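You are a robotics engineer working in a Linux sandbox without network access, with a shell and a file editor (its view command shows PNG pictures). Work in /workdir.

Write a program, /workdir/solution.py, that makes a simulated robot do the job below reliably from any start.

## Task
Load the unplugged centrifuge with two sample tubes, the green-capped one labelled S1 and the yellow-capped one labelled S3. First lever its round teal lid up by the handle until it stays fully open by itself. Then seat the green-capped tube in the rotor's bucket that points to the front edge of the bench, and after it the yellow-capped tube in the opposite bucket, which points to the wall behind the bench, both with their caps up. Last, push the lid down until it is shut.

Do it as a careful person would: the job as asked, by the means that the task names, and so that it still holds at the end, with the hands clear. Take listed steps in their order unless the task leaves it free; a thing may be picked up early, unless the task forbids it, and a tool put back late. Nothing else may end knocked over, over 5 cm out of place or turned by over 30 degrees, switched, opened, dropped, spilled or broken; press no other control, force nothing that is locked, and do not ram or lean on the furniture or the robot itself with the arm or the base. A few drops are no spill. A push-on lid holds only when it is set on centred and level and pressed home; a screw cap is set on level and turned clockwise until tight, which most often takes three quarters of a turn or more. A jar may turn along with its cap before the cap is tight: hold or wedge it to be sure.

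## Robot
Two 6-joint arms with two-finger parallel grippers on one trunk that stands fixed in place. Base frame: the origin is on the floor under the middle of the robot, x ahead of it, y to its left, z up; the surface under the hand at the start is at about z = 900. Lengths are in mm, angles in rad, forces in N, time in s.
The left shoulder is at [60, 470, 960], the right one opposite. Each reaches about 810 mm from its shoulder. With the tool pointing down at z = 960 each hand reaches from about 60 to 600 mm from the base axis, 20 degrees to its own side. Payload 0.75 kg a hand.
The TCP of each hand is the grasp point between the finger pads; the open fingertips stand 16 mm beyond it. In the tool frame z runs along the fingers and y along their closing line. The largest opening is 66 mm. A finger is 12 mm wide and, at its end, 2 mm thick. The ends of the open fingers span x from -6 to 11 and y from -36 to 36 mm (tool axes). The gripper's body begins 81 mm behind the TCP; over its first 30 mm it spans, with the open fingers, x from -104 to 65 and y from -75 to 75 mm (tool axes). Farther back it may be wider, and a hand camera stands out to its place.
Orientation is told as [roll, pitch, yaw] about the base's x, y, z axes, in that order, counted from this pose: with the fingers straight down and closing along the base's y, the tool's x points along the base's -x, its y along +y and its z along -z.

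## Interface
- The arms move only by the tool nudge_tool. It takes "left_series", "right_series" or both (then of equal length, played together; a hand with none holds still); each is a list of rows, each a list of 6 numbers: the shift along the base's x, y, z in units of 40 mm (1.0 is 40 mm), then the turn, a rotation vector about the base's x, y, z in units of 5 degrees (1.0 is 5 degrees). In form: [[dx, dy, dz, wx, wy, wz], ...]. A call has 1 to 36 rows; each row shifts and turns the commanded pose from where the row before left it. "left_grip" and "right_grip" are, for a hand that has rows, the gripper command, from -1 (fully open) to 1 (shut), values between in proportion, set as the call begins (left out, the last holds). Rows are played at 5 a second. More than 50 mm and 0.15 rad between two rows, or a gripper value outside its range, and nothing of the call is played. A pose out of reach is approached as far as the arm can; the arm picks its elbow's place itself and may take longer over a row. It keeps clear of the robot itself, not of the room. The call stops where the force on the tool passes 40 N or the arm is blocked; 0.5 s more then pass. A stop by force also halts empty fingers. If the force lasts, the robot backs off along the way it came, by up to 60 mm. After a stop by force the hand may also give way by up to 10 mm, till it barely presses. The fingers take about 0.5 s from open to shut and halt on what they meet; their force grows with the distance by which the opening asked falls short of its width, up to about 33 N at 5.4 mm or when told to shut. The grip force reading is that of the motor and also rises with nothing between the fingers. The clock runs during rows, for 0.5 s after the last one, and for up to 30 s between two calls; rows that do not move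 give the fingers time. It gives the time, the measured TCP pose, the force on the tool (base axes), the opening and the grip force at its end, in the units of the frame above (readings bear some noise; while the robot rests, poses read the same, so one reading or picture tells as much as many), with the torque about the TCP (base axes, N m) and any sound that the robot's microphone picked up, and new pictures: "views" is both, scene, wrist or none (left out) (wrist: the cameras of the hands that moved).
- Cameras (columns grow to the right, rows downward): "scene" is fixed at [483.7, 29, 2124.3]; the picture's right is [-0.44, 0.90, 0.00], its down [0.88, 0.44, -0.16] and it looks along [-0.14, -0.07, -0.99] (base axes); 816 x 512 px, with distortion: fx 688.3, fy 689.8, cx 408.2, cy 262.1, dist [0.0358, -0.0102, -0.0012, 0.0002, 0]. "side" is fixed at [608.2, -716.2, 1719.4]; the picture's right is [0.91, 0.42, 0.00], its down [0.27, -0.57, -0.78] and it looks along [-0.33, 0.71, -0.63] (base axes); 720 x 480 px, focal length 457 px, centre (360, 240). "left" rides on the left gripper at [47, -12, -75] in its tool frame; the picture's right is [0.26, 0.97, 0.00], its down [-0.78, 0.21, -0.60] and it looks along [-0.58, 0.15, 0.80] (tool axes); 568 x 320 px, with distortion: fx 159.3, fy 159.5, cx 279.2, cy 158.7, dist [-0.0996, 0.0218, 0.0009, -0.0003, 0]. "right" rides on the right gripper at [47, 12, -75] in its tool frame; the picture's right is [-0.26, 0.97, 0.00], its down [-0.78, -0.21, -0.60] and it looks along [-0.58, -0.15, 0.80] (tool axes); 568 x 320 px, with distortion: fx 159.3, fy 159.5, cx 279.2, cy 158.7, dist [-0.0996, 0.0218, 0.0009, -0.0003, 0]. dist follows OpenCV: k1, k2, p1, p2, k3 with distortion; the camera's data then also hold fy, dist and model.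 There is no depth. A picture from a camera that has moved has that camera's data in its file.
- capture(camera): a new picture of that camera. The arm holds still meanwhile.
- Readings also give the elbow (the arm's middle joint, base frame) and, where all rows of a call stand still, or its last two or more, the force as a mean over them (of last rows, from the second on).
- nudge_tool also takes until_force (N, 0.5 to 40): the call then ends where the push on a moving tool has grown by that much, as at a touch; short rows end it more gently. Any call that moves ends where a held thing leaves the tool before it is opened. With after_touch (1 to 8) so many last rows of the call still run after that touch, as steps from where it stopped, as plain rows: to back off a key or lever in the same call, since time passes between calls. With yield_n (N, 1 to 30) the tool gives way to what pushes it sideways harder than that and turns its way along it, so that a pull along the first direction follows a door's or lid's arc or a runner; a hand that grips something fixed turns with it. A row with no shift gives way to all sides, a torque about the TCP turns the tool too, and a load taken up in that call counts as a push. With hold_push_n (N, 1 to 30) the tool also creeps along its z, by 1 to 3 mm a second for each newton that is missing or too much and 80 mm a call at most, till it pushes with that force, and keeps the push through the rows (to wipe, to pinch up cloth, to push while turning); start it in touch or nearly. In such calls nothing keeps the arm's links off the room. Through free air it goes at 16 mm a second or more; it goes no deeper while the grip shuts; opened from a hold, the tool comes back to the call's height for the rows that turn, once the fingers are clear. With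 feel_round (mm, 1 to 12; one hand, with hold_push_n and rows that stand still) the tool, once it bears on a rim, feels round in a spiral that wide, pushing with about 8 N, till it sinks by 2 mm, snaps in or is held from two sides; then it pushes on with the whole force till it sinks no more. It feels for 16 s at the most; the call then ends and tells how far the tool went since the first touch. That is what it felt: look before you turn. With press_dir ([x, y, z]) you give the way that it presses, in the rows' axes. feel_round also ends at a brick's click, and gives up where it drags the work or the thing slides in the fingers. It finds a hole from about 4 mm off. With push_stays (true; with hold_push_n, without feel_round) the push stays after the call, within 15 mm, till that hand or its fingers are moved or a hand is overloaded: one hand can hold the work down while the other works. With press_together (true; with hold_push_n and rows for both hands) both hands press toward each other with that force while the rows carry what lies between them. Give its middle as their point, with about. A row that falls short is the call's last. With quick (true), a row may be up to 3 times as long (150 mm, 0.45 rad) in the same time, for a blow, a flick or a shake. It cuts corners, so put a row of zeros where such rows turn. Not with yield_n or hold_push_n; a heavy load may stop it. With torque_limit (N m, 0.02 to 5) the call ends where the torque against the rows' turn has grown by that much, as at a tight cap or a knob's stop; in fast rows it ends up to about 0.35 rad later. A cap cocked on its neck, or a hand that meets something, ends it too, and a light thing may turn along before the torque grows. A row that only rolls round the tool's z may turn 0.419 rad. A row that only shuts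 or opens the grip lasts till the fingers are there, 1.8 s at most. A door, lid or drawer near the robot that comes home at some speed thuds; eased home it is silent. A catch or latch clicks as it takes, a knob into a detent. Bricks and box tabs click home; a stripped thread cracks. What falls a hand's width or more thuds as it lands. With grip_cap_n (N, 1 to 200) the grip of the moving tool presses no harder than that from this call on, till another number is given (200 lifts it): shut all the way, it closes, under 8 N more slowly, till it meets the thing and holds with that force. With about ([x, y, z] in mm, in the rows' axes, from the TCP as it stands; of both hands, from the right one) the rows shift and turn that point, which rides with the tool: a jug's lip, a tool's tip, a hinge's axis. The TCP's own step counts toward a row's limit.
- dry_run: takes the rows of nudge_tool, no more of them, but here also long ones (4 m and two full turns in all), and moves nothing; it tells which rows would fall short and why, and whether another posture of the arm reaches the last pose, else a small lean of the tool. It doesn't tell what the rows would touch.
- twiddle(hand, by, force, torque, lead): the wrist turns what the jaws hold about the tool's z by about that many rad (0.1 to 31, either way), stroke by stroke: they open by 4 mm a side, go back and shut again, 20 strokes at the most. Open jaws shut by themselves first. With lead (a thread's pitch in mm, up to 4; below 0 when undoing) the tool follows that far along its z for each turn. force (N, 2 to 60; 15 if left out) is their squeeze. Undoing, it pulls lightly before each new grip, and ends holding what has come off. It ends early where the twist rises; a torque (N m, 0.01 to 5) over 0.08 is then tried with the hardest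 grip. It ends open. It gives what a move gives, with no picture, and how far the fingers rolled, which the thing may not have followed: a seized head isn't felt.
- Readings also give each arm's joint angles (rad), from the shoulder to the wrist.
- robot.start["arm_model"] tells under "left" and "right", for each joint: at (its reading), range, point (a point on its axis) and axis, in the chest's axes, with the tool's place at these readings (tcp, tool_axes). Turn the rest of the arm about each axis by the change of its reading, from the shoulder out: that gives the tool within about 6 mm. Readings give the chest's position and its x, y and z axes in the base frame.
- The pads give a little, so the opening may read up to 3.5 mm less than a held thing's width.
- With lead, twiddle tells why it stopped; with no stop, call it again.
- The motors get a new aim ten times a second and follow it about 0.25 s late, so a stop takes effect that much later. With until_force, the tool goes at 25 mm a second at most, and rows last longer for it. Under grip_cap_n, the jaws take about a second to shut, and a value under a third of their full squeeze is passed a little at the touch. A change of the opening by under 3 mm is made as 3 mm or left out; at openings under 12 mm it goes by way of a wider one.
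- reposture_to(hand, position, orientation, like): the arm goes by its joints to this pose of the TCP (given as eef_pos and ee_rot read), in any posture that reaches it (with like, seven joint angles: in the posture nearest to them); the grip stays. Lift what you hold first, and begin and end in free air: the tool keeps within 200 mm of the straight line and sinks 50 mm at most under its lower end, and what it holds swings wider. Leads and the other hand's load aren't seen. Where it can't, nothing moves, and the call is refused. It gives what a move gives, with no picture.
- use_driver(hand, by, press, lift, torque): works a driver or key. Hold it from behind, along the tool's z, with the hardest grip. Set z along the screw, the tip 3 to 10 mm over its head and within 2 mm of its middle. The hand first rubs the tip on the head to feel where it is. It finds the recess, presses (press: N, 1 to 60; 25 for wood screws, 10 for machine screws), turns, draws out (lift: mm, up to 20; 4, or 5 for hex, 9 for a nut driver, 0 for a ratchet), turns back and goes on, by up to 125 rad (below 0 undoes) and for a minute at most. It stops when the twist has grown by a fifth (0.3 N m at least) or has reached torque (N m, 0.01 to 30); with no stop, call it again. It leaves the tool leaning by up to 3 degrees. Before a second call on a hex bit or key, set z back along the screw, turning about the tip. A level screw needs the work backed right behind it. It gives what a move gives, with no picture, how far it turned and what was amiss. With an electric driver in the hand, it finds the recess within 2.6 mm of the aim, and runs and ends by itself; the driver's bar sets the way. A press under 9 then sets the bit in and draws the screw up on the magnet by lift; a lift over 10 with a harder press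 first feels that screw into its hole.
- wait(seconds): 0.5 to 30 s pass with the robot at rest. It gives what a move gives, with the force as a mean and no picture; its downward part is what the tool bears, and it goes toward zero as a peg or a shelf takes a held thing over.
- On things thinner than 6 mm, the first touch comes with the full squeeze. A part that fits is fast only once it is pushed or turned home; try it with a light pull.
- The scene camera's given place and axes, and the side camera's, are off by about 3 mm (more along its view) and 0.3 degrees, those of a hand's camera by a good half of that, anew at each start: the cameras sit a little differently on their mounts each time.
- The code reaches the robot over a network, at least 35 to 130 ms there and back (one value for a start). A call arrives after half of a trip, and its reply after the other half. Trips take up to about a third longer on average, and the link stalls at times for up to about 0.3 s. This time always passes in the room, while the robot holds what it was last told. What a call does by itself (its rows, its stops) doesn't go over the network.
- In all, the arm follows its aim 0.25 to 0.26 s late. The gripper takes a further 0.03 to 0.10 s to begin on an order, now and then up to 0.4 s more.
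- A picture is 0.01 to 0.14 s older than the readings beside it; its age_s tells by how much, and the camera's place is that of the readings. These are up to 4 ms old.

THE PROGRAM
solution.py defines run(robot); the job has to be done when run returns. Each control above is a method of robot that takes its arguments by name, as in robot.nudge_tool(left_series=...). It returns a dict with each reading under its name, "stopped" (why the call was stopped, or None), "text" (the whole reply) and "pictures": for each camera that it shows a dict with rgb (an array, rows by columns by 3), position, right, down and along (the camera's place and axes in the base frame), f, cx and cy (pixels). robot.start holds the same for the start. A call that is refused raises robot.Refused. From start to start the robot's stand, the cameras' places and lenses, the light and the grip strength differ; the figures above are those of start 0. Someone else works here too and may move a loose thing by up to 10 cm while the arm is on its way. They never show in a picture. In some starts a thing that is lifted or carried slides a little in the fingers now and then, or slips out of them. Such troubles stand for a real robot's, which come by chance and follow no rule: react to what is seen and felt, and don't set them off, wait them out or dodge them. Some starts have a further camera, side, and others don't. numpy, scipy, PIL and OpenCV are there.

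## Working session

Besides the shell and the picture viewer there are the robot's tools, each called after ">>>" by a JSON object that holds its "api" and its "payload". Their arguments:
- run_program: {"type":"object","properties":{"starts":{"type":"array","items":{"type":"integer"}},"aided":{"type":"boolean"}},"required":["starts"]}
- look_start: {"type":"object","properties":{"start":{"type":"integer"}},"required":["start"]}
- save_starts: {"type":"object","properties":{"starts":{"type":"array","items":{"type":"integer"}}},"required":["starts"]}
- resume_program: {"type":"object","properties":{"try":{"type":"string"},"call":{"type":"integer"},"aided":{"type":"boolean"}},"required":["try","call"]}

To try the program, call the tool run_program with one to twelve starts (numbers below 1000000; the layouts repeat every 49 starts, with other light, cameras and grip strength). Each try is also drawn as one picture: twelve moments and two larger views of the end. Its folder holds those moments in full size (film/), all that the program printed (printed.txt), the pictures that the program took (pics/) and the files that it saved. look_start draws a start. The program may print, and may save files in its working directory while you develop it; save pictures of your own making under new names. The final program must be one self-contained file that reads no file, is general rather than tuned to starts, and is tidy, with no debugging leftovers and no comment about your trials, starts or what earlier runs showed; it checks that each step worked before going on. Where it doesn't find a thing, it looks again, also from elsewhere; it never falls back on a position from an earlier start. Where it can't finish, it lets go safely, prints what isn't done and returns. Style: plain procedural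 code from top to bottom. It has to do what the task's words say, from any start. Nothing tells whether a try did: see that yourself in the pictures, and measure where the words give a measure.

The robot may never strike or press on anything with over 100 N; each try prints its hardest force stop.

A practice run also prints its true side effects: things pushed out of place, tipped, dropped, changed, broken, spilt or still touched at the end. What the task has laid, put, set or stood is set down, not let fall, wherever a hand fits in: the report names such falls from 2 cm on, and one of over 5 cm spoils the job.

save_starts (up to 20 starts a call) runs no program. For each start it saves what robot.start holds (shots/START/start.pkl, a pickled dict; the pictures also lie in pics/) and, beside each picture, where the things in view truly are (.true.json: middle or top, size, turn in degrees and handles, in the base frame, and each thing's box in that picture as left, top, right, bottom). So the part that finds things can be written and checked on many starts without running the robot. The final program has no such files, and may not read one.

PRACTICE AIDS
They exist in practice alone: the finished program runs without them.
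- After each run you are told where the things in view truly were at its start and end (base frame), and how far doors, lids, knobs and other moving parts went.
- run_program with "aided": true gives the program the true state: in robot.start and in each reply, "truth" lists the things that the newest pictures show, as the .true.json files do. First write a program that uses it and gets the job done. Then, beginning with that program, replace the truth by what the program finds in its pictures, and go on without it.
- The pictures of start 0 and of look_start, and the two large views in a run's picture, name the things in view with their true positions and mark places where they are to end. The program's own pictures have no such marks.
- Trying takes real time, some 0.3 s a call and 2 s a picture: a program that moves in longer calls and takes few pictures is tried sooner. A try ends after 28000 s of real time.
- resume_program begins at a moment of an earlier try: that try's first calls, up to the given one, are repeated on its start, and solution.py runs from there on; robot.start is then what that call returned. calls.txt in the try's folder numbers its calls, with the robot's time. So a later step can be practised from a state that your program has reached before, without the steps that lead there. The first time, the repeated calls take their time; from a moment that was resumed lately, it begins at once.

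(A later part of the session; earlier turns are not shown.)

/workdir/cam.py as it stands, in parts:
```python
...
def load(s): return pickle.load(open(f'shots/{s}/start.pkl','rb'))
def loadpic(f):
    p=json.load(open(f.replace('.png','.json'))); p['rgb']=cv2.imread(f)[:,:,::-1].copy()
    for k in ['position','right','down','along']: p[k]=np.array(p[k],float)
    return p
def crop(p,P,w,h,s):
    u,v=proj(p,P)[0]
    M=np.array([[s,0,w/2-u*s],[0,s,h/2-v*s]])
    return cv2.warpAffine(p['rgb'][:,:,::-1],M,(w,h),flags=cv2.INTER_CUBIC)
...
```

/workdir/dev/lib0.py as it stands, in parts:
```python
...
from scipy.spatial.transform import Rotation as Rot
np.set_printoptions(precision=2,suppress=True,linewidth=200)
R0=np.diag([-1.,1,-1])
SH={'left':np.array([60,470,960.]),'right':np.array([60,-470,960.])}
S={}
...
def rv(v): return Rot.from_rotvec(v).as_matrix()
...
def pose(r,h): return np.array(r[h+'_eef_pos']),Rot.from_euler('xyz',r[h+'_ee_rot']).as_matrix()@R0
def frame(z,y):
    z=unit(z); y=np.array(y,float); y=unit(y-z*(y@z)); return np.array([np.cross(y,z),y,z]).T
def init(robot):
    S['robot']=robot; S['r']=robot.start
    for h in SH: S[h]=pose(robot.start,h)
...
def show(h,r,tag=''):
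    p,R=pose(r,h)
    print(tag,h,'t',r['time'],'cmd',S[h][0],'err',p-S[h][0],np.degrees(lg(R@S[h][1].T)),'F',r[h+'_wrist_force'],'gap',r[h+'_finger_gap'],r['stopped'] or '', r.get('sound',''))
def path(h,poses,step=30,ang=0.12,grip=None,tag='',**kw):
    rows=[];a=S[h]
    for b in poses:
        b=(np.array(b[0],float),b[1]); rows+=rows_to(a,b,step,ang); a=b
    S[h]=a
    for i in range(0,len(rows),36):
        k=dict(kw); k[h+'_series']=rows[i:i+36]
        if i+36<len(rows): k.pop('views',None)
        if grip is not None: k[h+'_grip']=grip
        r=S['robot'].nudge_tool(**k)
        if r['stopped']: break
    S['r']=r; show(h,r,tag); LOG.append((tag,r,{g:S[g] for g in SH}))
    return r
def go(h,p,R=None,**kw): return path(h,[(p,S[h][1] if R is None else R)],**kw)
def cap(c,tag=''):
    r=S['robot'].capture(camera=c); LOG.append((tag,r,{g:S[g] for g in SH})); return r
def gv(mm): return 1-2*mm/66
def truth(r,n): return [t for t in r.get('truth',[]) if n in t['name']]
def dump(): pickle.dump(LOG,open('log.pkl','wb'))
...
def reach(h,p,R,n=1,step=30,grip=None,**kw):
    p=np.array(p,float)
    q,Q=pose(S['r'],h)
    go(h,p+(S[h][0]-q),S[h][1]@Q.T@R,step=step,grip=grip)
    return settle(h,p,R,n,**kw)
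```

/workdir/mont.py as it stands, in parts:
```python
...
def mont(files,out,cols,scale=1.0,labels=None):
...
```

View /workdir/m.png

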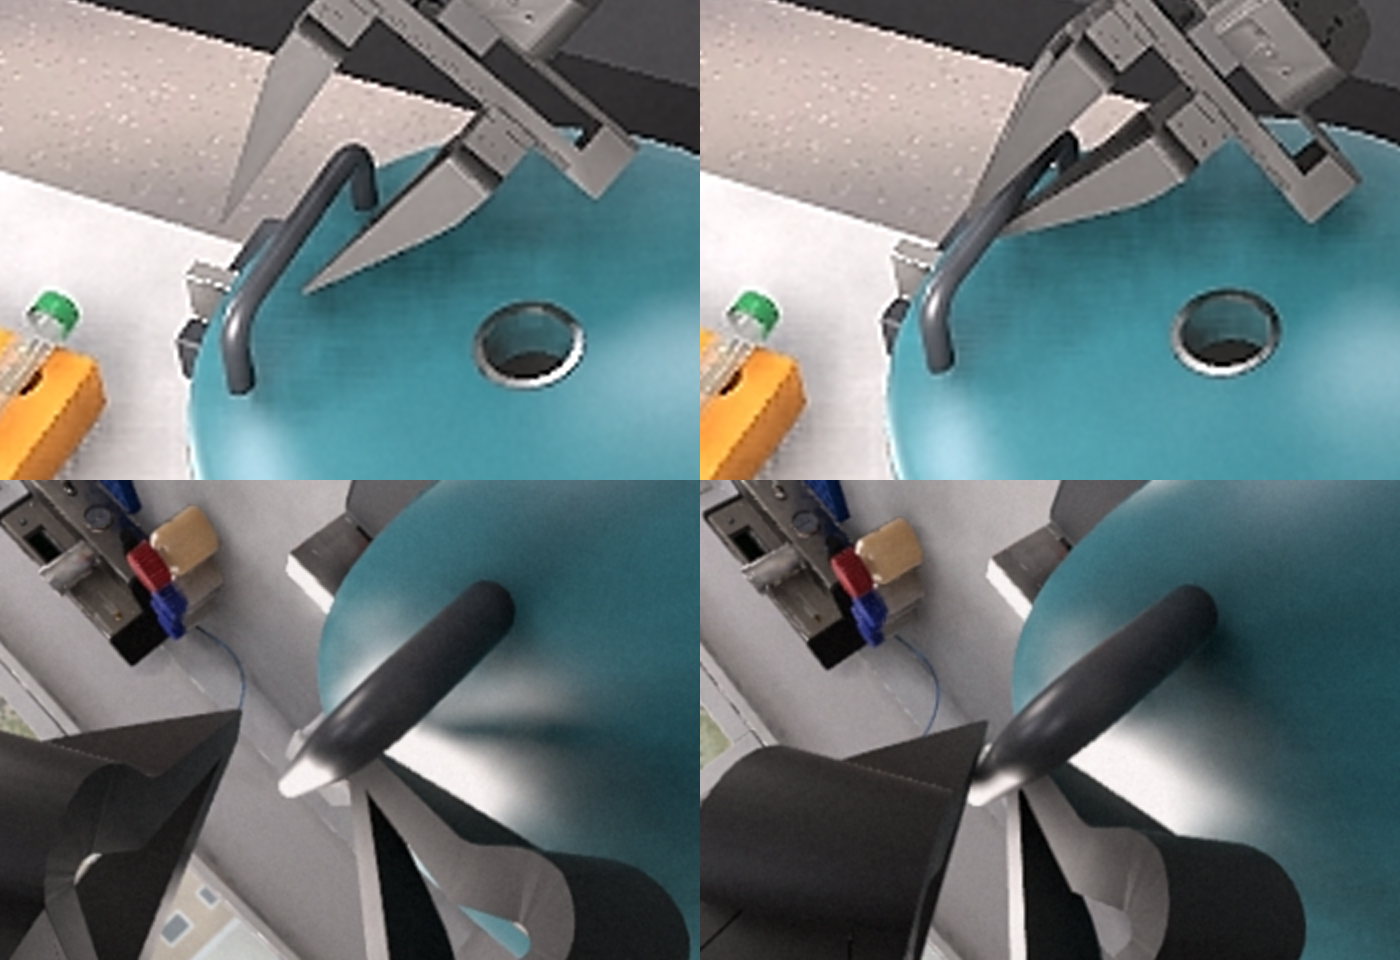

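```bash
cd /workdir; python3 - <<'E'
s=open('dev/lib0.py').read()
s=s.replace("        if r['stopped']: break\n","        if r['stopped']:\n            S[h]=pose(r,h); break\n")
s=s.replace("r['stopped'] or '', r.get('sound',''))","(r['stopped'] or '')[:90], [l for l in r['text'].split('\\n') if 'sound' in l or 'hear' in l] or '')")
s=s.replace("precision=2","precision=1")
open('dev/lib0.py','w').write(s)
E
cat > dev/t3.py <<'E'
def run(robot):
    init(robot)
    lid=truth(robot.start,'centrifuge lid')[0]
    H=np.array(lid['handles'][0]);P=np.array(lid['pivot'])
    e=np.radians(50);a=0.5;b=np.sqrt(1-a*a)
    z=np.array([a,b*np.cos(e),-b*np.sin(e)]);R=frame(z,[0,np.sin(e),np.cos(e)])
    h='right'
    go(h,H-120*z+[0,0,30],R,grip=gv(36))
    reach(h,H-50*z,R)
    reach(h,H,R,step=10)
    go(h,S[h][0],grip=1)
    r=robot.wait(seconds=1);show(h,r)
    q,Q=S[h]
    off=q-H
    for t in list(range(1,16))+[20,25,30,35,40]:
        r=go(h,P+rv([-np.radians(t),0,0])@(H-P)+off,views='wrist',tag=str(t));print(truth(r,'centrifuge lid')[0]['now'])
        if r['stopped']: break
    cap('side')
    go(h,S[h][0],grip=gv(22))
    robot.wait(seconds=1)
    r=cap('side');print(truth(r,'centrifuge lid')[0]['now'])
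    dump()
E
cat dev/lib0.py dev/t3.py > solution.py
```

```text
(no output)
```

>>> {"api": "run_program", "payload": {"starts": [0], "aided": true}}

```text
start 0: the program ran to its end; ended at 28 s after 31 calls; force stops 0; side effects: none; picture: runs/006_start0/film.png
truly, at the start (base frame, mm): centrifuge lid middle [440.0, 51.0, 1063.0], turned to -0.0 degrees (shut 0.0, open 100.0); sample tube middle [422.0, -200.0, 938.0], turned -90.0 degrees; left centrifuge bucket top [385.0, 50.0, 980.0], turned 0.0 degrees; sample tube middle [422.0, -320.0, 938.0], turned -90.0 degrees; notebook cover middle [390.0, 500.0, 912.0], turned to -0.0 degrees (shut 0.0, open 175.0); notebook middle [390.0, 500.0, 905.0], turned -90.0 degrees; tube cap middle [393.0, -320.0, 938.0], turned -90.0 degrees; bench centrifuge cord middle [457.0, 328.0, 911.0]; tube stand middle [440.0, -260.0, 915.0], turned -90.0 degrees; marker pen middle [550.0, 500.0, 909.0], turned -90.0 degrees; tube cap middle [393.0, -200.0, 938.0], turned -90.0 degrees
truly, at the end (base frame, mm): centrifuge lid middle [440.0, 73.0, 1130.0], turned to 30.8 degrees (shut 0.0, open 100.0); sample tube middle [422.0, -200.0, 938.0], turned -90.0 degrees; left centrifuge bucket top [385.0, 50.0, 980.0], turned 0.0 degrees; sample tube middle [422.0, -320.0, 938.0], turned -90.0 degrees; right centrifuge bucket top [495.0, 50.0, 980.0], turned 0.0 degrees; centrifuge rotor middle [440.0, 50.0, 994.0], turned to -0.0 degrees (shut 0.0, open 360.0); bench centrifuge middle [440.0, 52.0, 976.0], turned 0.0 degrees; notebook cover middle [390.0, 500.0, 912.0], turned to -0.0 degrees (shut 0.0, open 175.0); notebook middle [390.0, 500.0, 905.0], turned -90.0 degrees; centrifuge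 start button middle [470.0, -82.0, 942.0], slid to -0.0 (shut 0.0, open 3.0); centrifuge stop button middle [498.0, -82.0, 942.0], slid to -0.0 (shut 0.0, open 3.0); centrifuge mains switch middle [535.0, -84.0, 941.0], turned to -12.0 degrees (shut -12.0, open 12.0); bench centrifuge cord middle [457.0, 328.0, 911.0]; tube cap middle [393.0, -200.0, 938.0], turned -90.0 degrees; marker pen middle [550.0, 500.0, 909.0], turned -90.0 degrees; tube stand middle [440.0, -260.0, 915.0], turned -90.0 degrees
truly, parts that move: centrifuge lid turns from 0 (shut) to 100 (open) degrees: -0 at the start, -0 to 30.9 on the way, 30.8 at the end; notebook cover turns from 0 (shut) to 175 (open) degrees: -0 at the start, -0 to -0 on the way, -0 at the end; centrifuge rotor turns from 0 (shut) to 360 (open) degrees: -0 at the start, -0 to -0 on the way, -0 at the end; centrifuge start button slides from 0 (shut) to 3 (open) mm: -0 at the start, -0 to -0 on the way, -0 at the end; centrifuge stop button slides from 0 (shut) to 3 (open) mm: -0 at the start, -0 to -0 on the way, -0 at the end; centrifuge mains switch turns from -12 (shut) to 12 (open) degrees: -12 at the start, -12 to -12 on the way, -12 at the end
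 [ -2.4  -0.2 -10. ] [-1.2  0.6 -0.3] F [-13.5, -16.5, -3.3] gap 9.7  
0.0
2 right t 11.5 cmd [ 444.   -34.5 1116.3] err [ -2.3  -1.2 -13.8] [-1.6  0.8 -0.3] F [-14.7, -16.4, -6.6] gap 9.7  
0.0
3 right t 12.2 cmd [ 444.   -33.6 1120.1] err [ -1.9  -1.8 -16.8] [-2.   1.  -0.2] F [-17.0, -18.5, -9.0] gap 9.7  
0.3
4 right t 13.0 cmd [ 444.   -32.6 1123.9] err [ -1.8  -2.6 -18.8] [-2.4  1.3 -0.3] F [-15.5, -20.9, -14.8] gap 9.7  
0.7
5 right t 13.8 cmd [ 444.   -31.5 1127.7] err [ -1.5  -2.7 -18.1] [-2.6  1.2 -0.2] F [-19.2, -22.3, -16.5] gap 9.7  
1.8
6 right t 14.5 cmd [ 444.   -30.4 1131.5] err [ -1.4  -2.4 -15.8] [-2.4  1.  -0.1] F [-18.4, -21.2, -14.0] gap 9.7  
3.4
7 right t 15.3 cmd [ 444.   -29.2 1135.3] err [ -1.3  -2.8 -15.4] [-2.3  0.9 -0.2] F [-17.9, -20.7, -14.6] gap 9.7  
4.5
8 right t 16.1 cmd [ 444.   -27.9 1139. ] err [ -1.   -2.5 -13.9] [-2.3  0.8 -0.2] F [-17.6, -23.1, -15.3] gap 9.7  
5.9
9 right t 16.8 cmd [ 444.   -26.6 1142.7] err [ -0.9  -2.3 -13.3] [-2.2  0.8 -0.1] F [-19.0, -23.1, -15.5] gap 9.7  
7.0
10 right t 17.6 cmd [ 444.   -25.2 1146.4] err [ -0.9  -2.5 -13.1] [-2.1  0.7 -0.2] F [-18.9, -24.2, -13.4] gap 9.7  
8.1
11 right t 18.4 cmd [ 444.   -23.7 1150.1] err [ -0.8  -2.1 -12.1] [-2.   0.6 -0.1] F [-19.1, -24.8, -14.7] gap 9.7  
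9.3
12 right t 19.1 cmd [ 444.   -22.2 1153.7] err [ -0.6  -2.5 -12.7] [-2.   0.6 -0.3] F [-18.4, -24.0, -14.0] gap 9.7  
10.2
13 right t 19.9 cmd [ 444.   -20.6 1157.4] err [ -0.4  -3.1 -12.9] [-2.   0.6 -0.3] F [-18.9, -23.1, -14.1] gap 9.7  
11.1
14 right t 20.7 cmd [ 444.   -18.9 1161. ] err [ -0.3  -3.  -12.6] [-2.   0.6 -0.3] F [-19.3, -23.5, -15.2] gap 9.7  
12.2
15 right t 21.5 cmd [ 444.   -17.2 1164.5] err [ -0.4  -2.7 -12. ] [-2.   0.6 -0.3] F [-18.7, -24.7, -15.2] gap 9.7  
13.3
20 right t 22.3 cmd [ 444.    -7.7 1181.8] err [  0.3  -2.6 -10.4] [-1.8  0.5 -0.3] F [-19.0, -24.7, -15.1] gap 9.7  
18.7
25 right t 23.0 cmd [ 444.     3.2 1198.2] err [ 1.  -1.9 -9. ] [-1.6  0.4 -0.4] F [-19.0, -25.2, -17.1] gap 9.7  
24.0
30 right t 23.8 cmd [ 444.    15.6 1213.7] err [  2.    1.8 -18.5] [-2.2  1.2 -0.3] F [-13.5, -16.2, -14.9] gap 9.7  
30.5
35 right t 24.6 cmd [ 444.    29.2 1227.9] err [  0.8 -13.2 -18.7] [-0.8  0.3 -0.5] F [-7.0, -11.4, -2.9] gap 9.7  
30.7
40 right t 25.3 cmd [ 444.    44.1 1241. ] err [ -0.1 -29.6 -26.5] [-0.3 -0.1 -0.6] F [-5.8, -9.8, 1.5] gap 9.7  
30.7
 right t 26.3 cmd [ 444.    44.1 1241. ] err [  4.4 -22.5 -46.3] [-1.8  0.9 -0.5] F [2.6, 3.6, -0.4] gap 21.6  
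30.8
```

```bash
cd /workdir; cat $(ls -d runs/* | tail -1)/printed.txt | tr '\n' '|' | sed 's/  |\([-0-9.]*\)|/ lid \1\n/g' | sed 's/cmd \[[^]]*\]//g; s/right//g' | cut -c1-700
```

```text
  t 3.2  err [-0.6 -3.2 -5.4] [-1.2  0.4 -0.4] F [-8.0, -11.5, -9.5] gap 36.1  |  t 4.3  err [-0.7 -0.4  0.8] [-0.5 -0.2 -0.6] F [1.3, 1.2, 6.8] gap 36.1  |  t 5.1  err [-1.4  2.1 -0.7] [-0.2 -0.3 -0.2] F [-0.3, 1.3, 5.8] gap 36.1  |  t 6.7  err [-4.  -1.8 -7.6] [-1.   0.4 -0.3] F [-10.2, -11.8, -4.3] gap 36.1  |  t 7.4  err [-2.8 -1.  -7.8] [-0.8  0.4 -0.4] F [-11.1, -11.3, -6.7] gap 36.1  |  t 8.4  err [-2.6  0.5 -6.2] [-0.6  0.5 -0.4] F [-12.3, -12.9, -1.6] gap 9.7  |  t 9.9  err [-2.6  0.6 -6.2] [-0.8  0.4 -0.4] F [-10.8, -12.5, -0.6] gap 9.7  |1  t 10.7  err [ -2.4  -0.2 -10. ] [-1.2  0.6 -0.3] F [-13.5, -16.5, -3.3] gap 9.7 lid 0.0
2  t 11.5  err [ -2.3  -1.2 -13.8] [-1.6  0.8 -0.3] F [-14.7, -16.4, -6.6] gap 9.7 lid 0.0
3  t 12.2  err [ -1.9  -1.8 -16.8] [-2.   1.  -0.2] F [-17.0, -18.5, -9.0] gap 9.7 lid 0.3
4  t 13.0  err [ -1.8  -2.6 -18.8] [-2.4  1.3 -0.3] F [-15.5, -20.9, -14.8] gap 9.7 lid 0.7
5  t 13.8  err [ -1.5  -2.7 -18.1] [-2.6  1.2 -0.2] F [-19.2, -22.3, -16.5] gap 9.7 lid 1.8
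6  t 14.5  err [ -1.4  -2.4 -15.8] [-2.4  1.  -0.1] F [-18.4, -21.2, -14.0] gap 9.7 lid 3.4
7  t 15.3  err [ -1.3  -2.8 -15.4] [-2.3  0.9 -0.2] F [-17.9, -20.7, -14.6] gap 9.7 lid 4.5
8  t 16.1  err [ -1.   -2.5 -13.9] [-2.3  0.8 -0.2] F [-17.6, -23.1, -15.3] gap 9.7 lid 5.9
9  t 16.8  err [ -0.9  -2.3 -13.3] [-2.2  0.8 -0.1] F [-19.0, -23.1, -15.5] gap 9.7 lid 7.0
10  t 17.6  err [ -0.9  -2.5 -13.1] [-2.1  0.7 -0.2] F [-18.9, -24.2, -13.4] gap 9.7 lid 8.1
11  t 18.4  err [ -0.8  -2.1 -12.1] [-2.   0.6 -0.1] F [-19.1, -24.8, -14.7] gap 9.7 lid 9.3
12  t 19.1  err [ -0.6  -2.5 -12.7] [-2.   0.6 -0.3] F [-18.4, -24.0, -14.0] gap 9.7 lid 10.2
13  t 19.9  err [ -0.4  -3.1 -12.9] [-2.   0.6 -0.3] F [-18.9, -23.1, -14.1] gap 9.7 lid 11.1
14  t 20.7  err [ -0.3  -3.  -12.6] [-2.   0.6 -0.3] F [-19.3, -23.5, -15.2] gap 9.7 lid 12.2
15  t 21.5  err [ -0.4  -2.7 -12. ] [-2.   0.6 -0.3] F [-18.7, -24.7, -15.2] gap 9.7 lid 13.3
20  t 22.3  err [  0.3  -2.6 -10.4] [-1.8  0.5 -0.3] F [-19.0, -24.7, -15.1] gap 9.7 lid 18.7
25  t 23.0  err [ 1.  -1.9 -9. ] [-1.6  0.4 -0.4] F [-19.0, -25.2, -17.1] gap 9.7 lid 24.0
30  t 23.8  err [  2.    1.8 -18.5] [-2.2  1.2 -0.3] F [-13.5, -16.2, -14.9] gap 9.7 lid 30.5
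35  t 24.6  err [  0.8 -13.2 -18.7] [-0.8  0.3 -0.5] F [-7.0, -11.4, -2.9] gap 9.7 lid 30.7
40  t 25.3  err [ -0.1 -29.6 -26.5] [-0.3 -0.1 -0.6] F [-5.8, -9.8, 1.5] gap 9.7 lid 30.7
  t 26.3  err [  4.4 -22.5 -46.3] [-1.8  0.9 -0.5] F [2.6, 3.6, -0.4] gap 21.6 lid 30.8
```

```bash
cd /workdir; cat > kin.py <<'E'
import numpy as np,pickle
from scipy.spatial.transform import Rotation as Rot
AM=pickle.load(open('/workdir/shots/0/start.pkl','rb'))['arm_model']
def rv(v): return Rot.from_rotvec(v).as_matrix()
def fk(h,q):
    m=AM[h];R=np.eye(3);t=np.zeros(3);A=[];P=[]
    for j in range(7):
        if j==2: continue
        a=np.array(m['axis'][j]);p=np.array(m['point'][j])
        A.append(R@a);P.append(R@p+t+[0,0,960])
        Q=rv(a*(q[j]-m['at'][j]));t=R@(p-Q@p)+t;R=R@Q
    p=R@np.array(m['tcp'])+t+[0,0,960];A=np.array(A);P=np.array(P)
    J=np.vstack([np.cross(A,(p-P)/1000).T,A.T])
    return p,R@np.array(m['tool_axes']).T,J,P
E
python3 - <<'E'
from kin import *
np.set_printoptions(precision=2,suppress=True,linewidth=200)
for run,h,sel in [('004_start2','left',[0,3,4,8,10,12,13,16,19]),('005_start2','left',[3,4,6,7,8]),('006_start0','right',[0,1,3,4,5,6,8,9,10,11,14,18,22,23,24,25,27])]:
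    L=pickle.load(open(f'runs/{run}/log.pkl','rb'));q0=None
    for i,(tag,r,S) in enumerate(L):
        if h+'_joint angles' not in r: continue
        q=np.array(r[h+'_joint angles']);p,R,J,P=fk(h,q)
        w=np.r_[r[h+'_wrist_force'],r[h+'_wrist_torque']]
        if i in sel: print(i,tag,'W%.0f'%np.linalg.norm(P[4]-P[1]),'F%.0f'%np.linalg.norm(w[:3]),w[3:],'tau',J.T@w,'dq',np.delete((q-q0)*1000,2).astype(int) if q0 is not None else '')
        q0=q
E
```

```text
0  W556 F23 [0.19 0.3  0.13] tau [-1.91  1.87  5.64  0.38  4.43  0.06] dq 
3  W572 F27 [0.33 0.16 0.2 ] tau [-0.94  2.19  6.05  0.38  4.86 -0.06] dq [ -40  206 -132   16  -80  -11]
4  W574 F27 [-0.17 -0.24 -0.07] tau [-1.05  2.77  6.14  0.43  4.41 -0.02] dq [  0   3 -14   4   2  -5]
8  W577 F29 [-0.18 -0.25 -0.07] tau [-2.04  2.48  6.09  0.19  4.73 -0.02] dq [ 0  2 -4  0  7  0]
10  W577 F4 [0.18 0.29 0.11] tau [-0.48 -1.41 -0.35 -0.09  0.47  0.06] dq [ 0  0  0  0 -5  0]
12  W575 F14 [0.19 0.27 0.1 ] tau [ 0.94 -3.18 -4.05 -0.23 -2.34  0.04] dq [  0   0  18  -4 -10   4]
13  W574 F14 [0.21 0.3  0.12] tau [ 0.77 -2.9  -3.91 -0.24 -2.28  0.05] dq [ 0 -2  6 -3 -7  4]
16  W576 F28 [-0.18 -0.25 -0.11] tau [-1.05  2.42  5.99  0.39  4.46 -0.04] dq [ -2   9 -14   5   2  -8]
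19  W574 F19 [0.22 0.29 0.12] tau [ 0.71 -2.35 -4.38 -0.3  -2.92  0.03] dq [ 1 -2 11 -4 -2  6]
3  W597 F32 [-0.17 -0.21 -0.11] tau [-1.96  2.02  4.82  0.18  4.98  0.  ] dq [ -39  211 -285   74   54  -98]
4  W598 F33 [-0.15 -0.25 -0.08] tau [-2.47  2.38  4.99  0.06  5.14 -0.01] dq [ -2   7 -18   8  11 -10]
6  W599 F19 [-0.14 -0.3  -0.1 ] tau [-1.83 -2.24  0.61 -0.53  2.29 -0.05] dq [ -3  13 -17   9  11 -10]
7  W597 F2 [-0.32 -0.01 -0.15] tau [-0.78 -0.03 -0.    0.06 -0.02  0.15] dq [-18 -25  42  72 -36  20]
8  W593 F21 [-0.29 -0.01 -0.18] tau [-2.44  1.46  3.49  0.08  3.24  0.12] dq [ -7 -35  67  10 -56   5]
0  W508 F17 [-0.25  0.3   0.  ] tau [-0.77  1.56  5.33 -0.16  3.67  0.04] dq 
1  W498 F7 [-0.33  0.19  0.02] tau [-0.08 -2.98 -2.89 -0.12 -0.89 -0.07] dq [   0  141   60    6 -242    4]
3  W502 F16 [-0.26  0.3   0.  ] tau [-0.09  0.75  4.58  0.05  3.13  0.04] dq [ -5 119 -43  -6 -54   5]
4  W507 F17 [ 0.06 -0.19 -0.02] tau [ 0.48  1.47  5.01  0.03  2.92 -0.06] dq [  0  14 -31   4   0   0]
5  W508 F18 [ 0.46 -0.25  0.02] tau [ 0.44 -2.13  2.62  0.22  2.07  0.08] dq [ 0  1 -8  2  3 -2]
6 1 W511 F22 [ 0.41 -0.31  0.  ] tau [-0.43 -1.66  3.82 -0.05  2.81  0.03] dq [  1   5 -13  -2  16   0]
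8 3 W515 F27 [ 0.43 -0.37  0.03] tau [ 0.34  1.02  6.76  0.11  4.15 -0.01] dq [  0   5 -16  -2  17   0]
9 4 W517 F30 [ 0.33 -0.32  0.06] tau [-1.18  4.33  9.5  -0.27  5.25 -0.05] dq [  2   4 -14  -2  18   1]
10 5 W520 F34 [ 0.19 -0.25  0.09] tau [-0.09  4.86 10.71 -0.04  6.12 -0.1 ] dq [  0   5 -22  -2  19   0]
11 6 W524 F31 [ 0.15 -0.24  0.12] tau [ 0.04  3.52  9.32 -0.03  5.6  -0.14] dq [  2   4 -20  -1  14  -1]
14 9 W533 F34 [ 0.1  -0.3   0.07] tau [-0.42  3.74  9.71 -0.19  6.06 -0.16] dq [  0   7 -20  -2  15   0]
18 13 W545 F33 [ 0.16 -0.25  0.1 ] tau [-0.31  2.5   8.47 -0.09  5.82 -0.12] dq [  2   5 -20  -2  14   2]
22 25 W586 F36 [ 0.13 -0.16  0.03] tau [-0.73  2.99  7.48 -0.13  6.56 -0.04] dq [  14   82 -194   -9  108   12]
23 30 W604 F26 [ 0.1  -0.05  0.  ] tau [0.34 4.18 5.13 0.21 4.94 0.02] dq [  20  183 -362   -6  197    6]
24 35 W606 F14 [ 0.43 -0.19  0.08] tau [-0.9  -1.98  0.   -0.19  1.74  0.06] dq [  0  26 -87  -2  30   0]
25 40 W606 F11 [ 0.39 -0.1   0.06] tau [-0.89 -4.18 -1.59 -0.2   0.89  0.1 ] dq [  0   3 -24  -1  12   2]
27  W606 F4 [-0.34  0.23 -0.11] tau [ 0.01  1.7   0.77 -0.03 -0.13  0.03] dq [ 1 36 -8  0  0 -2]
```

```bash
cd /workdir; cat >> kin.py <<'E'
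def lg(R): return Rot.from_matrix(R).as_rotvec()
IDX=[0,1,3,4,5,6]
def ik(h,p,R,q):
    q=np.array(q,float)
    for i in range(60):
        a,B,J,P=fk(h,q);e=np.r_[(p-a)/1000,lg(R@B.T)]
        if np.abs(e).max()<1e-6: break
        d=np.linalg.solve(J.T@J+1e-6*np.eye(6),J.T@e);q[IDX]+=d*min(1,0.3/np.abs(d).max())
    return q
E
python3 - <<'E'
from kin import *
np.set_printoptions(precision=1,suppress=True,linewidth=200)
for run,h,sel in [('004_start2','left',range(0,20)),('006_start0','right',[0,1,2,3,4,5,6,8,9,10,11,14,18,22])]:
    L=pickle.load(open(f'runs/{run}/log.pkl','rb'));q0=None
    for i,(tag,r,S) in enumerate(L):
        if h+'_joint angles' not in r or i not in sel: continue
        q=np.array(r[h+'_joint angles']);p,R,J,P=fk(h,q)
        qc=ik(h,*S[h],q)
        print(i,tag,'tau',J[:3,:3].T@r[h+'_wrist_force'],'e',((qc-q)[IDX]*1000).round().astype(int),'dq',((q-q0)*1000)[IDX].round().astype(int) if q0 is not None else '',p-r[h+'_eef_pos'])
        q0=q
E
```

```text
0  tau [-1.8  1.5  5.3] e [  1   0 -18   6  -8  -2] dq  [-0.  -0.3 -0.3]
1  tau [-1.8  2.   5.8] e [ 1 -5 -7  8 -8 -4] dq [  0   5 -11  -2   0   2] [0.4 0.1 0.4]
2  tau [-2.   1.3  5.1] e [ 1 -5 -7  8 -8 -4] dq [0 0 0 0 0 0] [0.4 0.2 0.2]
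3  tau [-0.7  1.8  5.7] e [ -6  -9  -4  12 -14  -8] dq [ -41  206 -132   16  -80  -12] [-0.2 -0.2  0.1]
4  tau [-1.1  3.   6.4] e [ -6 -10   0  11  -9  -7] dq [  0   3 -14   4   2  -5] [-0.6 -0.6  0.5]
5  tau [-1.4  2.   5.9] e [-6 -8 -1 11 -9 -8] dq [ 0  0 -9  3  8 -4] [-0.5 -0.3  1.1]
6  tau [-1.3  3.5  6.7] e [ -6 -10  -5  12  -8  -9] dq [ 0  4 -7  2  6 -3] [-0.4 -0.5 -0.5]
7  tau [-1.6  3.3  6.6] e [ -6 -11   3  10 -10  -7] dq [  0   3 -19   5  10  -7] [-0.7 -0.5  0.9]
8  tau [-2.1  2.8  6.4] e [ -6 -10  -3  13  -9 -12] dq [ 0  2 -5  0  7  0] [-0.6 -0.5 -0.7]
9  tau [-0.5 -0.1  2.9] e [ -6 -13   8  10 -17  -7] dq [0 0 0 0 0 0] [-0.7 -0.4 -0.4]
10  tau [-0.4 -1.7 -0.7] e [ -6 -15  19   7 -20  -2] dq [ 0  0  0  0 -5  0] [-0.8 -0.5  0. ]
11  tau [ 0.5 -3.4 -3.9] e [ -6 -17  20   7 -18  -3] dq [ 0  0 10 -3 -9  5] [-0.7 -0.6 -0.2]
12  tau [ 1.  -3.5 -4.4] e [ -6 -19  12   8 -16  -3] dq [  0   0  18  -4 -10   5] [-0.3 -0.6 -0.6]
13  tau [ 0.9 -3.2 -4.3] e [ -6 -19  16   8 -16  -3] dq [ 0 -2  6 -3 -7  4] [-0.6 -0.4  1.4]
14  tau [ 0.6 -1.5 -0.6] e [-10 -15   5  13 -14  -9] dq [0 2 0 0 0 0] [-0.5 -0.6  0.2]
15  tau [-0.3  1.1  4.4] e [ -9  -8  -5  15 -11 -13] dq [-4  0 -1  3  0 -2] [0.  0.1 0.5]
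16  tau [-1.2  2.7  6.3] e [-10 -11  -2  15 -10 -11] dq [ -2   9 -14   5   2  -9] [-0.1 -0.2 -0.3]
17  tau [-1.6  1.8  4.5] e [ -6 -17   9   8 -13  -4] dq [-1  0  0  2  0  0] [-0.  -0.1 -0.5]
18  tau [ 0.6 -3.  -4.1] e [ -3 -24  17   8 -16  -2] dq [ 0  0  3 -5  0  4] [ 0.2  0.3 -0.1]
19  tau [ 0.8 -2.7 -4.7] e [  0 -28  17   7 -16  -3] dq [ 1 -2 11 -4 -2  7] [0.2 0.4 1. ]
0  tau [-0.8  1.2  4.9] e [ -2   1 -10  15 -13  -9] dq  [-0.   0.3 -0.4]
1  tau [-0.1 -3.4 -3.3] e [ -6   0   7  26 -11 -23] dq [   0  141   61    7 -242    4] [ 0.4 -0.2  1. ]
2  tau [ 0.6 -3.  -2.7] e [-10  -2   1  21   3 -20] dq [ -2   2  19  13  -9 -16] [-0.   0.2  0.4]
3  tau [-0.1  0.4  4.2] e [ -8   6 -26  22   3 -20] dq [ -5 119 -43  -6 -54   5] [-0.  -0.   0.2]
4  tau [0.5 1.6 5.2] e [ -7   1 -20  20   4 -23] dq [  0  14 -32   4   0   0] [ 0.   0.4 -0.2]
5  tau [ 0.4 -1.6  3.1] e [ -7  -1 -12  18   1 -21] dq [ 0  2 -8  2  3 -2] [ 0.3 -0.2  0.2]
6 1 tau [-0.4 -1.1  4.3] e [ -7  -4 -15  18  -1 -19] dq [  1   5 -13  -2  16   0] [0.1 0.2 0.8]
8 3 tau [0.3 1.6 7.3] e [ -4  -8 -23  19  -6 -14] dq [  0  10 -26  -4  33  -1] [ 0.4 -0.1  0.9]
9 4 tau [-1.2  4.8 10. ] e [ -5  -9 -27  20 -10 -12] dq [  2   4 -14  -3  18   1] [-0.3  0.2  0.4]
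10 5 tau [-0.2  5.2 11. ] e [ -3 -10 -23  21 -14 -10] dq [  0   5 -22  -2  19   0] [ 0.3 -0.3  0. ]
11 6 tau [-0.1  3.8  9.6] e [ -3  -9 -21  21 -14  -7] dq [  2   4 -21  -2  14  -1] [ 0.4 -0.2 -1.1]
14 9 tau [-0.5  4.  10. ] e [ -3  -7 -17  20 -14  -4] dq [  5  14 -65  -5  45   5] [ 0.6 -0.2 -0.6]
18 13 tau [-0.4  2.8  8.8] e [ -3  -1 -24  19  -9  -6] dq [  9  22 -84  -7  58  12] [-0.4  0.1  0.2]
22 25 tau [-0.8  3.2  7.7] e [  0  -2 -17  14  -9  -2] dq [  31  156 -396  -21  234   26] [ 0.4 -0.2 -0.5]
```

```bash
cd /workdir; cat > dev/t2.py <<'E'
def run(robot):
    init(robot)
    lid=truth(robot.start,'centrifuge lid')[0]
    H=np.array(lid['handles'][0]);P=np.array(lid['pivot'])
    e=np.radians(48);a=0.7;b=np.sqrt(1-a*a)
    z=np.array([a,-b*np.cos(e),-b*np.sin(e)]);R=frame(z,[0,np.sin(e),-np.cos(e)])
    H=H+[-10,0,0]
    print(np.linalg.norm(H-200*z-SH['left']))
    go('left',H-120*z+[0,0,30],R,grip=gv(36))
    reach('left',H-50*z,R)
    reach('left',H,R,step=10)
    go('left',S['left'][0],grip=1,grip_cap_n=20)
    r=robot.wait(seconds=1);show('left',r)
    cap('side')
    q,Q=S['left']
    off=q-H
    ths=[0,4,8,20,40,60,80,92,100,103]
    for a,b in zip(ths,ths[1:]):
        ps=[(P+rv([-np.radians(t),0,0])@(H-P)+off,rv([-np.radians(t)*0.48,0,0])@Q) for t in np.linspace(a,b,11)[1:]]
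        r=path('left',ps,views='wrist');print(b,truth(r,'centrifuge lid')[0]['now'])
        if r['stopped']: break
    cap('side')
    go('left',S['left'][0],grip=gv(36),grip_cap_n=200)
    r=go('left',S['left'][0]-70*S['left'][1][:,2],step=15,views='both')
    cap('side')
    for t in r['truth']:
        if 'bucket' in t['name']: print(t)
    dump()
E
cat dev/lib0.py dev/t2.py > solution.py
```

```text
(no output)
```

>>> {"api": "run_program", "payload": {"starts": [2], "aided": true}}

```text
start 2: the program ran to its end; ended at 21 s after 15 calls; force stops 1, the hardest at 40 N; side effects: none; picture: runs/007_start2/film.png
truly, at the start (base frame, mm): centrifuge lid middle [540.0, 51.0, 1063.0], turned to -0.0 degrees (shut 0.0, open 100.0); sample tube middle [522.0, -200.0, 938.0], turned -90.0 degrees; sample tube middle [522.0, -320.0, 938.0], turned -90.0 degrees; notebook cover middle [490.0, 500.0, 912.0], turned to -0.0 degrees (shut 0.0, open 175.0); notebook middle [490.0, 500.0, 905.0], turned -90.0 degrees; tube cap middle [493.0, -320.0, 938.0], turned -90.0 degrees; bench centrifuge cord middle [557.0, 328.0, 911.0]; tube cap middle [493.0, -200.0, 938.0], turned -90.0 degrees; tube stand middle [540.0, -260.0, 915.0], turned -90.0 degrees; marker pen middle [650.0, 500.0, 909.0], turned -90.0 degrees
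truly, at the end (base frame, mm): centrifuge lid middle [540.0, 51.0, 1063.0], turned to -0.0 degrees (shut 0.0, open 100.0); sample tube middle [522.0, -200.0, 938.0], turned -90.0 degrees; sample tube middle [522.0, -320.0, 938.0], turned -90.0 degrees; centrifuge rotor middle [540.0, 50.0, 994.0], turned to 0.0 degrees (shut 0.0, open 360.0); bench centrifuge middle [540.0, 52.0, 976.0], turned 0.0 degrees; centrifuge start button middle [570.0, -82.0, 942.0], slid to -0.0 (shut 0.0, open 3.0); centrifuge stop button middle [598.0, -82.0, 942.0], slid to -0.0 (shut 0.0, open 3.0); centrifuge mains switch middle [635.0, -84.0, 941.0], turned to -12.0 degrees (shut -12.0, open 12.0); tube cap middle [493.0, -200.0, 938.0], turned -90.0 degrees; tube cap middle [493.0, -320.0, 938.0], turned -90.0 degrees; tube stand middle [540.0, -260.0, 915.0], turned -90.0 degrees; bench centrifuge cord middle [557.0, 328.0, 911.0]
truly, parts that move: centrifuge lid turns from 0 (shut) to 100 (open) degrees: -0 at the start, -0 to 0.2 on the way, -0 at the end; notebook cover turns from 0 (shut) to 175 (open) degrees: -0 at the start, -0 to -0 on the way, -0 at the end; centrifuge rotor turns from 0 (shut) to 360 (open) degrees: -0 at the start, -0 to -0 on the way, 0 at the end; centrifuge start button slides from 0 (shut) to 3 (open) mm: -0 at the start, -0 to -0 on the way, -0 at the end; centrifuge stop button slides from 0 (shut) to 3 (open) mm: -0 at the start, -0 to -0 on the way, -0 at the end; centrifuge mains switch turns from -12 (shut) to 12 (open) degrees: -12 at the start, -12 to -12 on the way, -12 at the end
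583.1612381913843
 left t 3.9 cmd [ 446.    19.3 1194.7] err [ 0.9  1.  -7.9] [1.2 0.5 0.7] F [-10.8, 16.7, -9.9] gap 36.0  
 left t 5.0 cmd [ 494.1  -15.1 1135.4] err [-2.8  0.7 -9.2] [1.5 0.7 0.5] F [-13.7, 17.4, -7.7] gap 36.0  
 left t 5.8 cmd [ 497.8  -14.8 1136.8] err [-2.6 -0.4 -9.7] [1.3 0.5 0.2] F [-14.1, 18.0, -7.3] gap 36.0  
 left t 7.3 cmd [ 532.6  -37.6 1110.7] err [-2.  -1.  -9.7] [1.1 0.5 0.3] F [-17.6, 23.6, -11.1] gap 36.0  
 left t 8.1 cmd [ 532.   -37.  1110.7] err [-1.  -1.7 -9.4] [0.8 0.4 0.5] F [-10.5, 14.5, -4.5] gap 36.0  
 left t 9.8 cmd [ 532.   -37.  1110.7] err [  1.1   1.9 -13.2] [1.4 1.2 0.9] F [-20.3, 26.9, -6.4] gap 9.6  
 left t 11.4 cmd [ 532.   -37.  1110.7] err [  1.1   1.9 -13.2] [1.4 1.2 0.9] F [-18.2, 24.1, -3.9] gap 9.6  
 left t 14.0 cmd [ 532.   -33.4 1126. ] err [  1.1  -1.7 -28.4] [2.8 1.9 0.7] F [-18.1, 23.9, -7.5] gap 9.6  
4 0.1
 left t 16.5 cmd [ 532.   -28.7 1141.1] err [  1.2  -6.4 -43.5] [3.7 3.  0.7] F [3.6, -6.2, 0.2] gap 9.6  
8 0.1
 left t 18.4 cmd [ 532.7  -34.9 1098.1] err [0. 0. 0.] [0. 0. 0.] F [-13.9, 18.1, -5.8] gap 9.6 stopped in row 7 (left hand): the force on the tool passed its limit at 40 N (the readings 
20 0.2
 left t 19.8 cmd [ 532.7  -34.9 1098.1] err [-0.4  0.5  0.1] [0.  0.3 0.2] F [-15.0, 17.5, -9.9] gap 35.6  
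 left t 21.4 cmd [ 486.2    0.6 1136.5] err [  4.8  -2.4 -10.8] [1.  0.5 0.4] F [15.7, -19.3, 6.8] gap 35.6
```

```bash
cd /workdir; d=$(ls -d runs/* | tail -1); head -16 $d/printed.txt | sed 's/cmd \[[^]]*\]//g' ; python3 -c "
from cam import *; from mont import *
d='$d/pics/'
import glob
sd=sorted(glob.glob(d+'*side.png'));sc=sorted(glob.glob(d+'*scene.png'))
ims=[crop(loadpic(sd[-1]),[540,90,1100],700,700,2),crop(loadpic(sc[-1]),[540,50,1000],700,700,4.5)]
mont(ims,'m.png',2)"
```

```text
583.1612381913843
 left t 3.9  err [ 0.9  1.  -7.9] [1.2 0.5 0.7] F [-10.8, 16.7, -9.9] gap 36.0  
 left t 5.0  err [-2.8  0.7 -9.2] [1.5 0.7 0.5] F [-13.7, 17.4, -7.7] gap 36.0  
 left t 5.8  err [-2.6 -0.4 -9.7] [1.3 0.5 0.2] F [-14.1, 18.0, -7.3] gap 36.0  
 left t 7.3  err [-2.  -1.  -9.7] [1.1 0.5 0.3] F [-17.6, 23.6, -11.1] gap 36.0  
 left t 8.1  err [-1.  -1.7 -9.4] [0.8 0.4 0.5] F [-10.5, 14.5, -4.5] gap 36.0  
 left t 9.8  err [  1.1   1.9 -13.2] [1.4 1.2 0.9] F [-20.3, 26.9, -6.4] gap 9.6  
 left t 11.4  err [  1.1   1.9 -13.2] [1.4 1.2 0.9] F [-18.2, 24.1, -3.9] gap 9.6  
 left t 14.0  err [  1.1  -1.7 -28.4] [2.8 1.9 0.7] F [-18.1, 23.9, -7.5] gap 9.6  
4 0.1
 left t 16.5  err [  1.2  -6.4 -43.5] [3.7 3.  0.7] F [3.6, -6.2, 0.2] gap 9.6  
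8 0.1
 left t 18.4  err [0. 0. 0.] [0. 0. 0.] F [-13.9, 18.1, -5.8] gap 9.6 stopped in row 7 (left hand): the force on the tool passed its limit at 40 N (the readings 
20 0.2
 left t 19.8  err [-0.4  0.5  0.1] [0.  0.3 0.2] F [-15.0, 17.5, -9.9] gap 35.6  
 left t 21.4  err [  4.8  -2.4 -10.8] [1.  0.5 0.4] F [15.7, -19.3, 6.8] gap 35.6  
```

View /workdir/m.png

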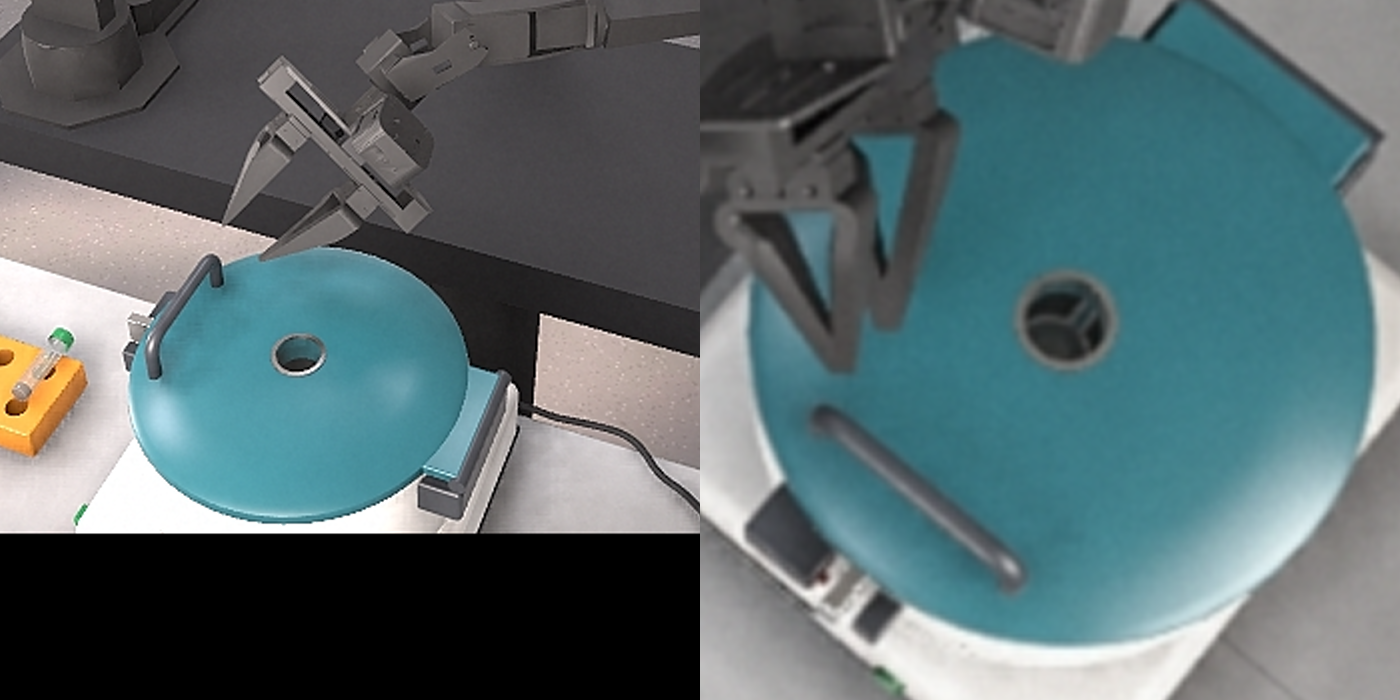

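```bash
cd /workdir; cat > jl.py <<'E'
from kin import *
import sys
np.set_printoptions(precision=1,suppress=True,linewidth=200)
run,h=sys.argv[1:3]
sel=eval(sys.argv[3]) if len(sys.argv)>3 else range(999)
L=pickle.load(open(f'{run}/log.pkl','rb'));q0=None
for i,(tag,r,S) in enumerate(L):
    if h+'_joint angles' not in r or i not in sel: continue
    q=np.array(r[h+'_joint angles']);p,R,J,P=fk(h,q)
    qc=ik(h,*S[h],q)
    print(i,tag,'tau',J[:3,:3].T@r[h+'_wrist_force'],'e',((qc-q)[IDX]*1000).round().astype(int),'dq',((q-q0)*1000)[IDX].round().astype(int) if q0 is not None else '',r[h+'_wrist_torque'])
    q0=q
E
python3 jl.py runs/007_start2 left; cat runs/007_start2/calls.txt | cut -c1-200 | sed -n 8,13p; python3 -c "
import pickle
L=pickle.load(open('runs/007_start2/log.pkl','rb'))
for i in (7,8,9): print([l for l in L[i][1]['text'].split('\n') if not l.startswith(('right','chest','truth'))])"
```

```text
0  tau [-1.6  1.3  5.3] e [ -3  -8  -3  13 -16  -8] dq  [0.19, 0.3, 0.13]
1  tau [-0.9  1.3  5.2] e [ -9  -4 -11  20 -20 -14] dq [ -40  180  -66    7 -141    7] [0.28, 0.09, 0.12]
2  tau [-1.   0.9  5. ] e [ -9  -4 -12  19 -10 -15] dq [ -5   7 -13   6  -9  -3] [0.29, 0.13, 0.18]
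3  tau [-2.2  3.5  6.8] e [ -7  -5 -13  20  -5 -17] dq [ -27  195 -246   45   42  -56] [-0.19, -0.24, -0.04]
4  tau [-1.5  0.6  3.1] e [ -6 -11  -5  18  -6 -20] dq [ 0  2 -3  2  2  0] [-0.18, -0.12, -0.12]
5  tau [-2.5 -0.2  4.9] e [ -1 -14  -3  13 -20 -14] dq [-5  3 -2  5 14 -6] [-0.21, -0.33, -0.07]
7  tau [-2.2  1.1  5.2] e [ -5 -35  -2  16 -27 -11] dq [-5  2 -7 24  5 -8] [-0.12, -0.04, -0.13]
8  tau [ 1.1  0.8 -0.5] e [-11 -56  -2  18 -30 -17] dq [-4 -2  0 25 -2  0] [0.26, 0.11, 0.07]
9  tau [-1.5  0.8  4.1] e [-1  0  3 -1 -3  1] dq [-10 -12  19  47 -19  -9] [-0.3, -0.21, -0.07]
11  tau [-0.7  3.7  6. ] e [ -1  -2   6   1 -10  -4] dq [ 0  2 -3 -2  7  5] [-0.23, -0.28, -0.08]
12  tau [ 0.9 -0.2 -5.1] e [  2 -27  18   7 -10  -3] dq [  24 -234  295  -52  -38   56] [0.23, 0.26, 0.11]
8 11.4 s capture
9 14.0 s nudge_tool
10 16.5 s nudge_tool
11 18.4 s nudge_tool
12 18.5 s capture
13 19.8 s nudge_tool
['time: 14.0', 'left_eef_pos: [533.1, -35.1, 1097.6]', 'left_ee_rot: [-0.887, -0.524, 0.581]', 'left_wrist_force: [-18.1, 23.9, -7.5]', 'left_wrist_torque: [-0.12, -0.04, -0.13]', 'left_finger_gap: 9.6', 'left_grip_force: 18.4', 'left_joint angles: [0.885, 0.677, 0.0, 0.726, -0.332, 0.794, 1.325]', 'left_elbow: [208.1, 288.9, 1156.9]', "left joints allow a turn about the tool's z of: [4.363, -1.745]"]
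['time: 16.5', 'left_eef_pos: [533.2, -35.1, 1097.6]', 'left_ee_rot: [-0.893, -0.499, 0.585]', 'left_wrist_force: [3.6, -6.2, 0.2]', 'left_wrist_torque: [0.26, 0.11, 0.07]', 'left_finger_gap: 9.6', 'left_grip_force: 18.5', 'left_joint angles: [0.881, 0.675, 0.0, 0.726, -0.307, 0.792, 1.325]', 'left_elbow: [209.1, 289.8, 1157.1]', "left joints allow a turn about the tool's z of: [4.363, -1.745]"]
['time: 18.4', 'left_eef_pos: [532.7, -34.9, 1098.1]', 'left_ee_rot: [-0.91, -0.463, 0.584]', 'left_wrist_force: [-13.9, 18.1, -5.8]', 'left_wrist_torque: [-0.3, -0.21, -0.07]', 'left_finger_gap: 9.6', 'left_grip_force: 18.8', 'left_joint angles: [0.871, 0.663, 0.0, 0.745, -0.26, 0.773, 1.316]', 'left_elbow: [209.0, 292.9, 1160.0]', "left joints allow a turn about the tool's z of: [4.363, -1.745]", 'stops so far: 1, the hardest at 40 N', 'stopped in row 7 (left hand): the force on the tool passed its limit at 40 N (the readings are from after the stop); the commanded pose is now the measured one']
```

```bash
cd /workdir; cat > dev/t4.py <<'E'
def run(robot):
    init(robot)
    lid=truth(robot.start,'centrifuge lid')[0]
    H=np.array(lid['handles'][0]);P=np.array(lid['pivot'])
    e=np.radians(38);a=0.66;b=np.sqrt(1-a*a)
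    z=np.array([a,-b*np.cos(e),-b*np.sin(e)]);R=frame(z,[0,np.sin(e),-np.cos(e)])
    H=H+[-15,0,0]
    print(np.linalg.norm(H-200*z-SH['left']))
    h='left'
    go('left',H-120*z+[0,0,40],R,grip=gv(30))
    reach('left',H-40*z+[0,0,5],R)
    reach('left',H+[0,0,2],R,step=10)
    cap('side')
    go('left',S['left'][0],grip=1,grip_cap_n=20)
    q,Q=S['left']
    off=q-H
    for t in range(2,31,2):
        r=go(h,P+rv([-np.radians(t),0,0])@(H-P)+off,step=3,views='wrist',tag=str(t));now=truth(r,'centrifuge lid')[0]['now'];print('LID',t,now)
        if r['stopped'] or now>6: break
    cap('side')
    dump()
E
cat dev/lib0.py dev/t4.py > solution.py; echo '    print("\n"*3000)' >> solution.py
```

```text
(no output)
```

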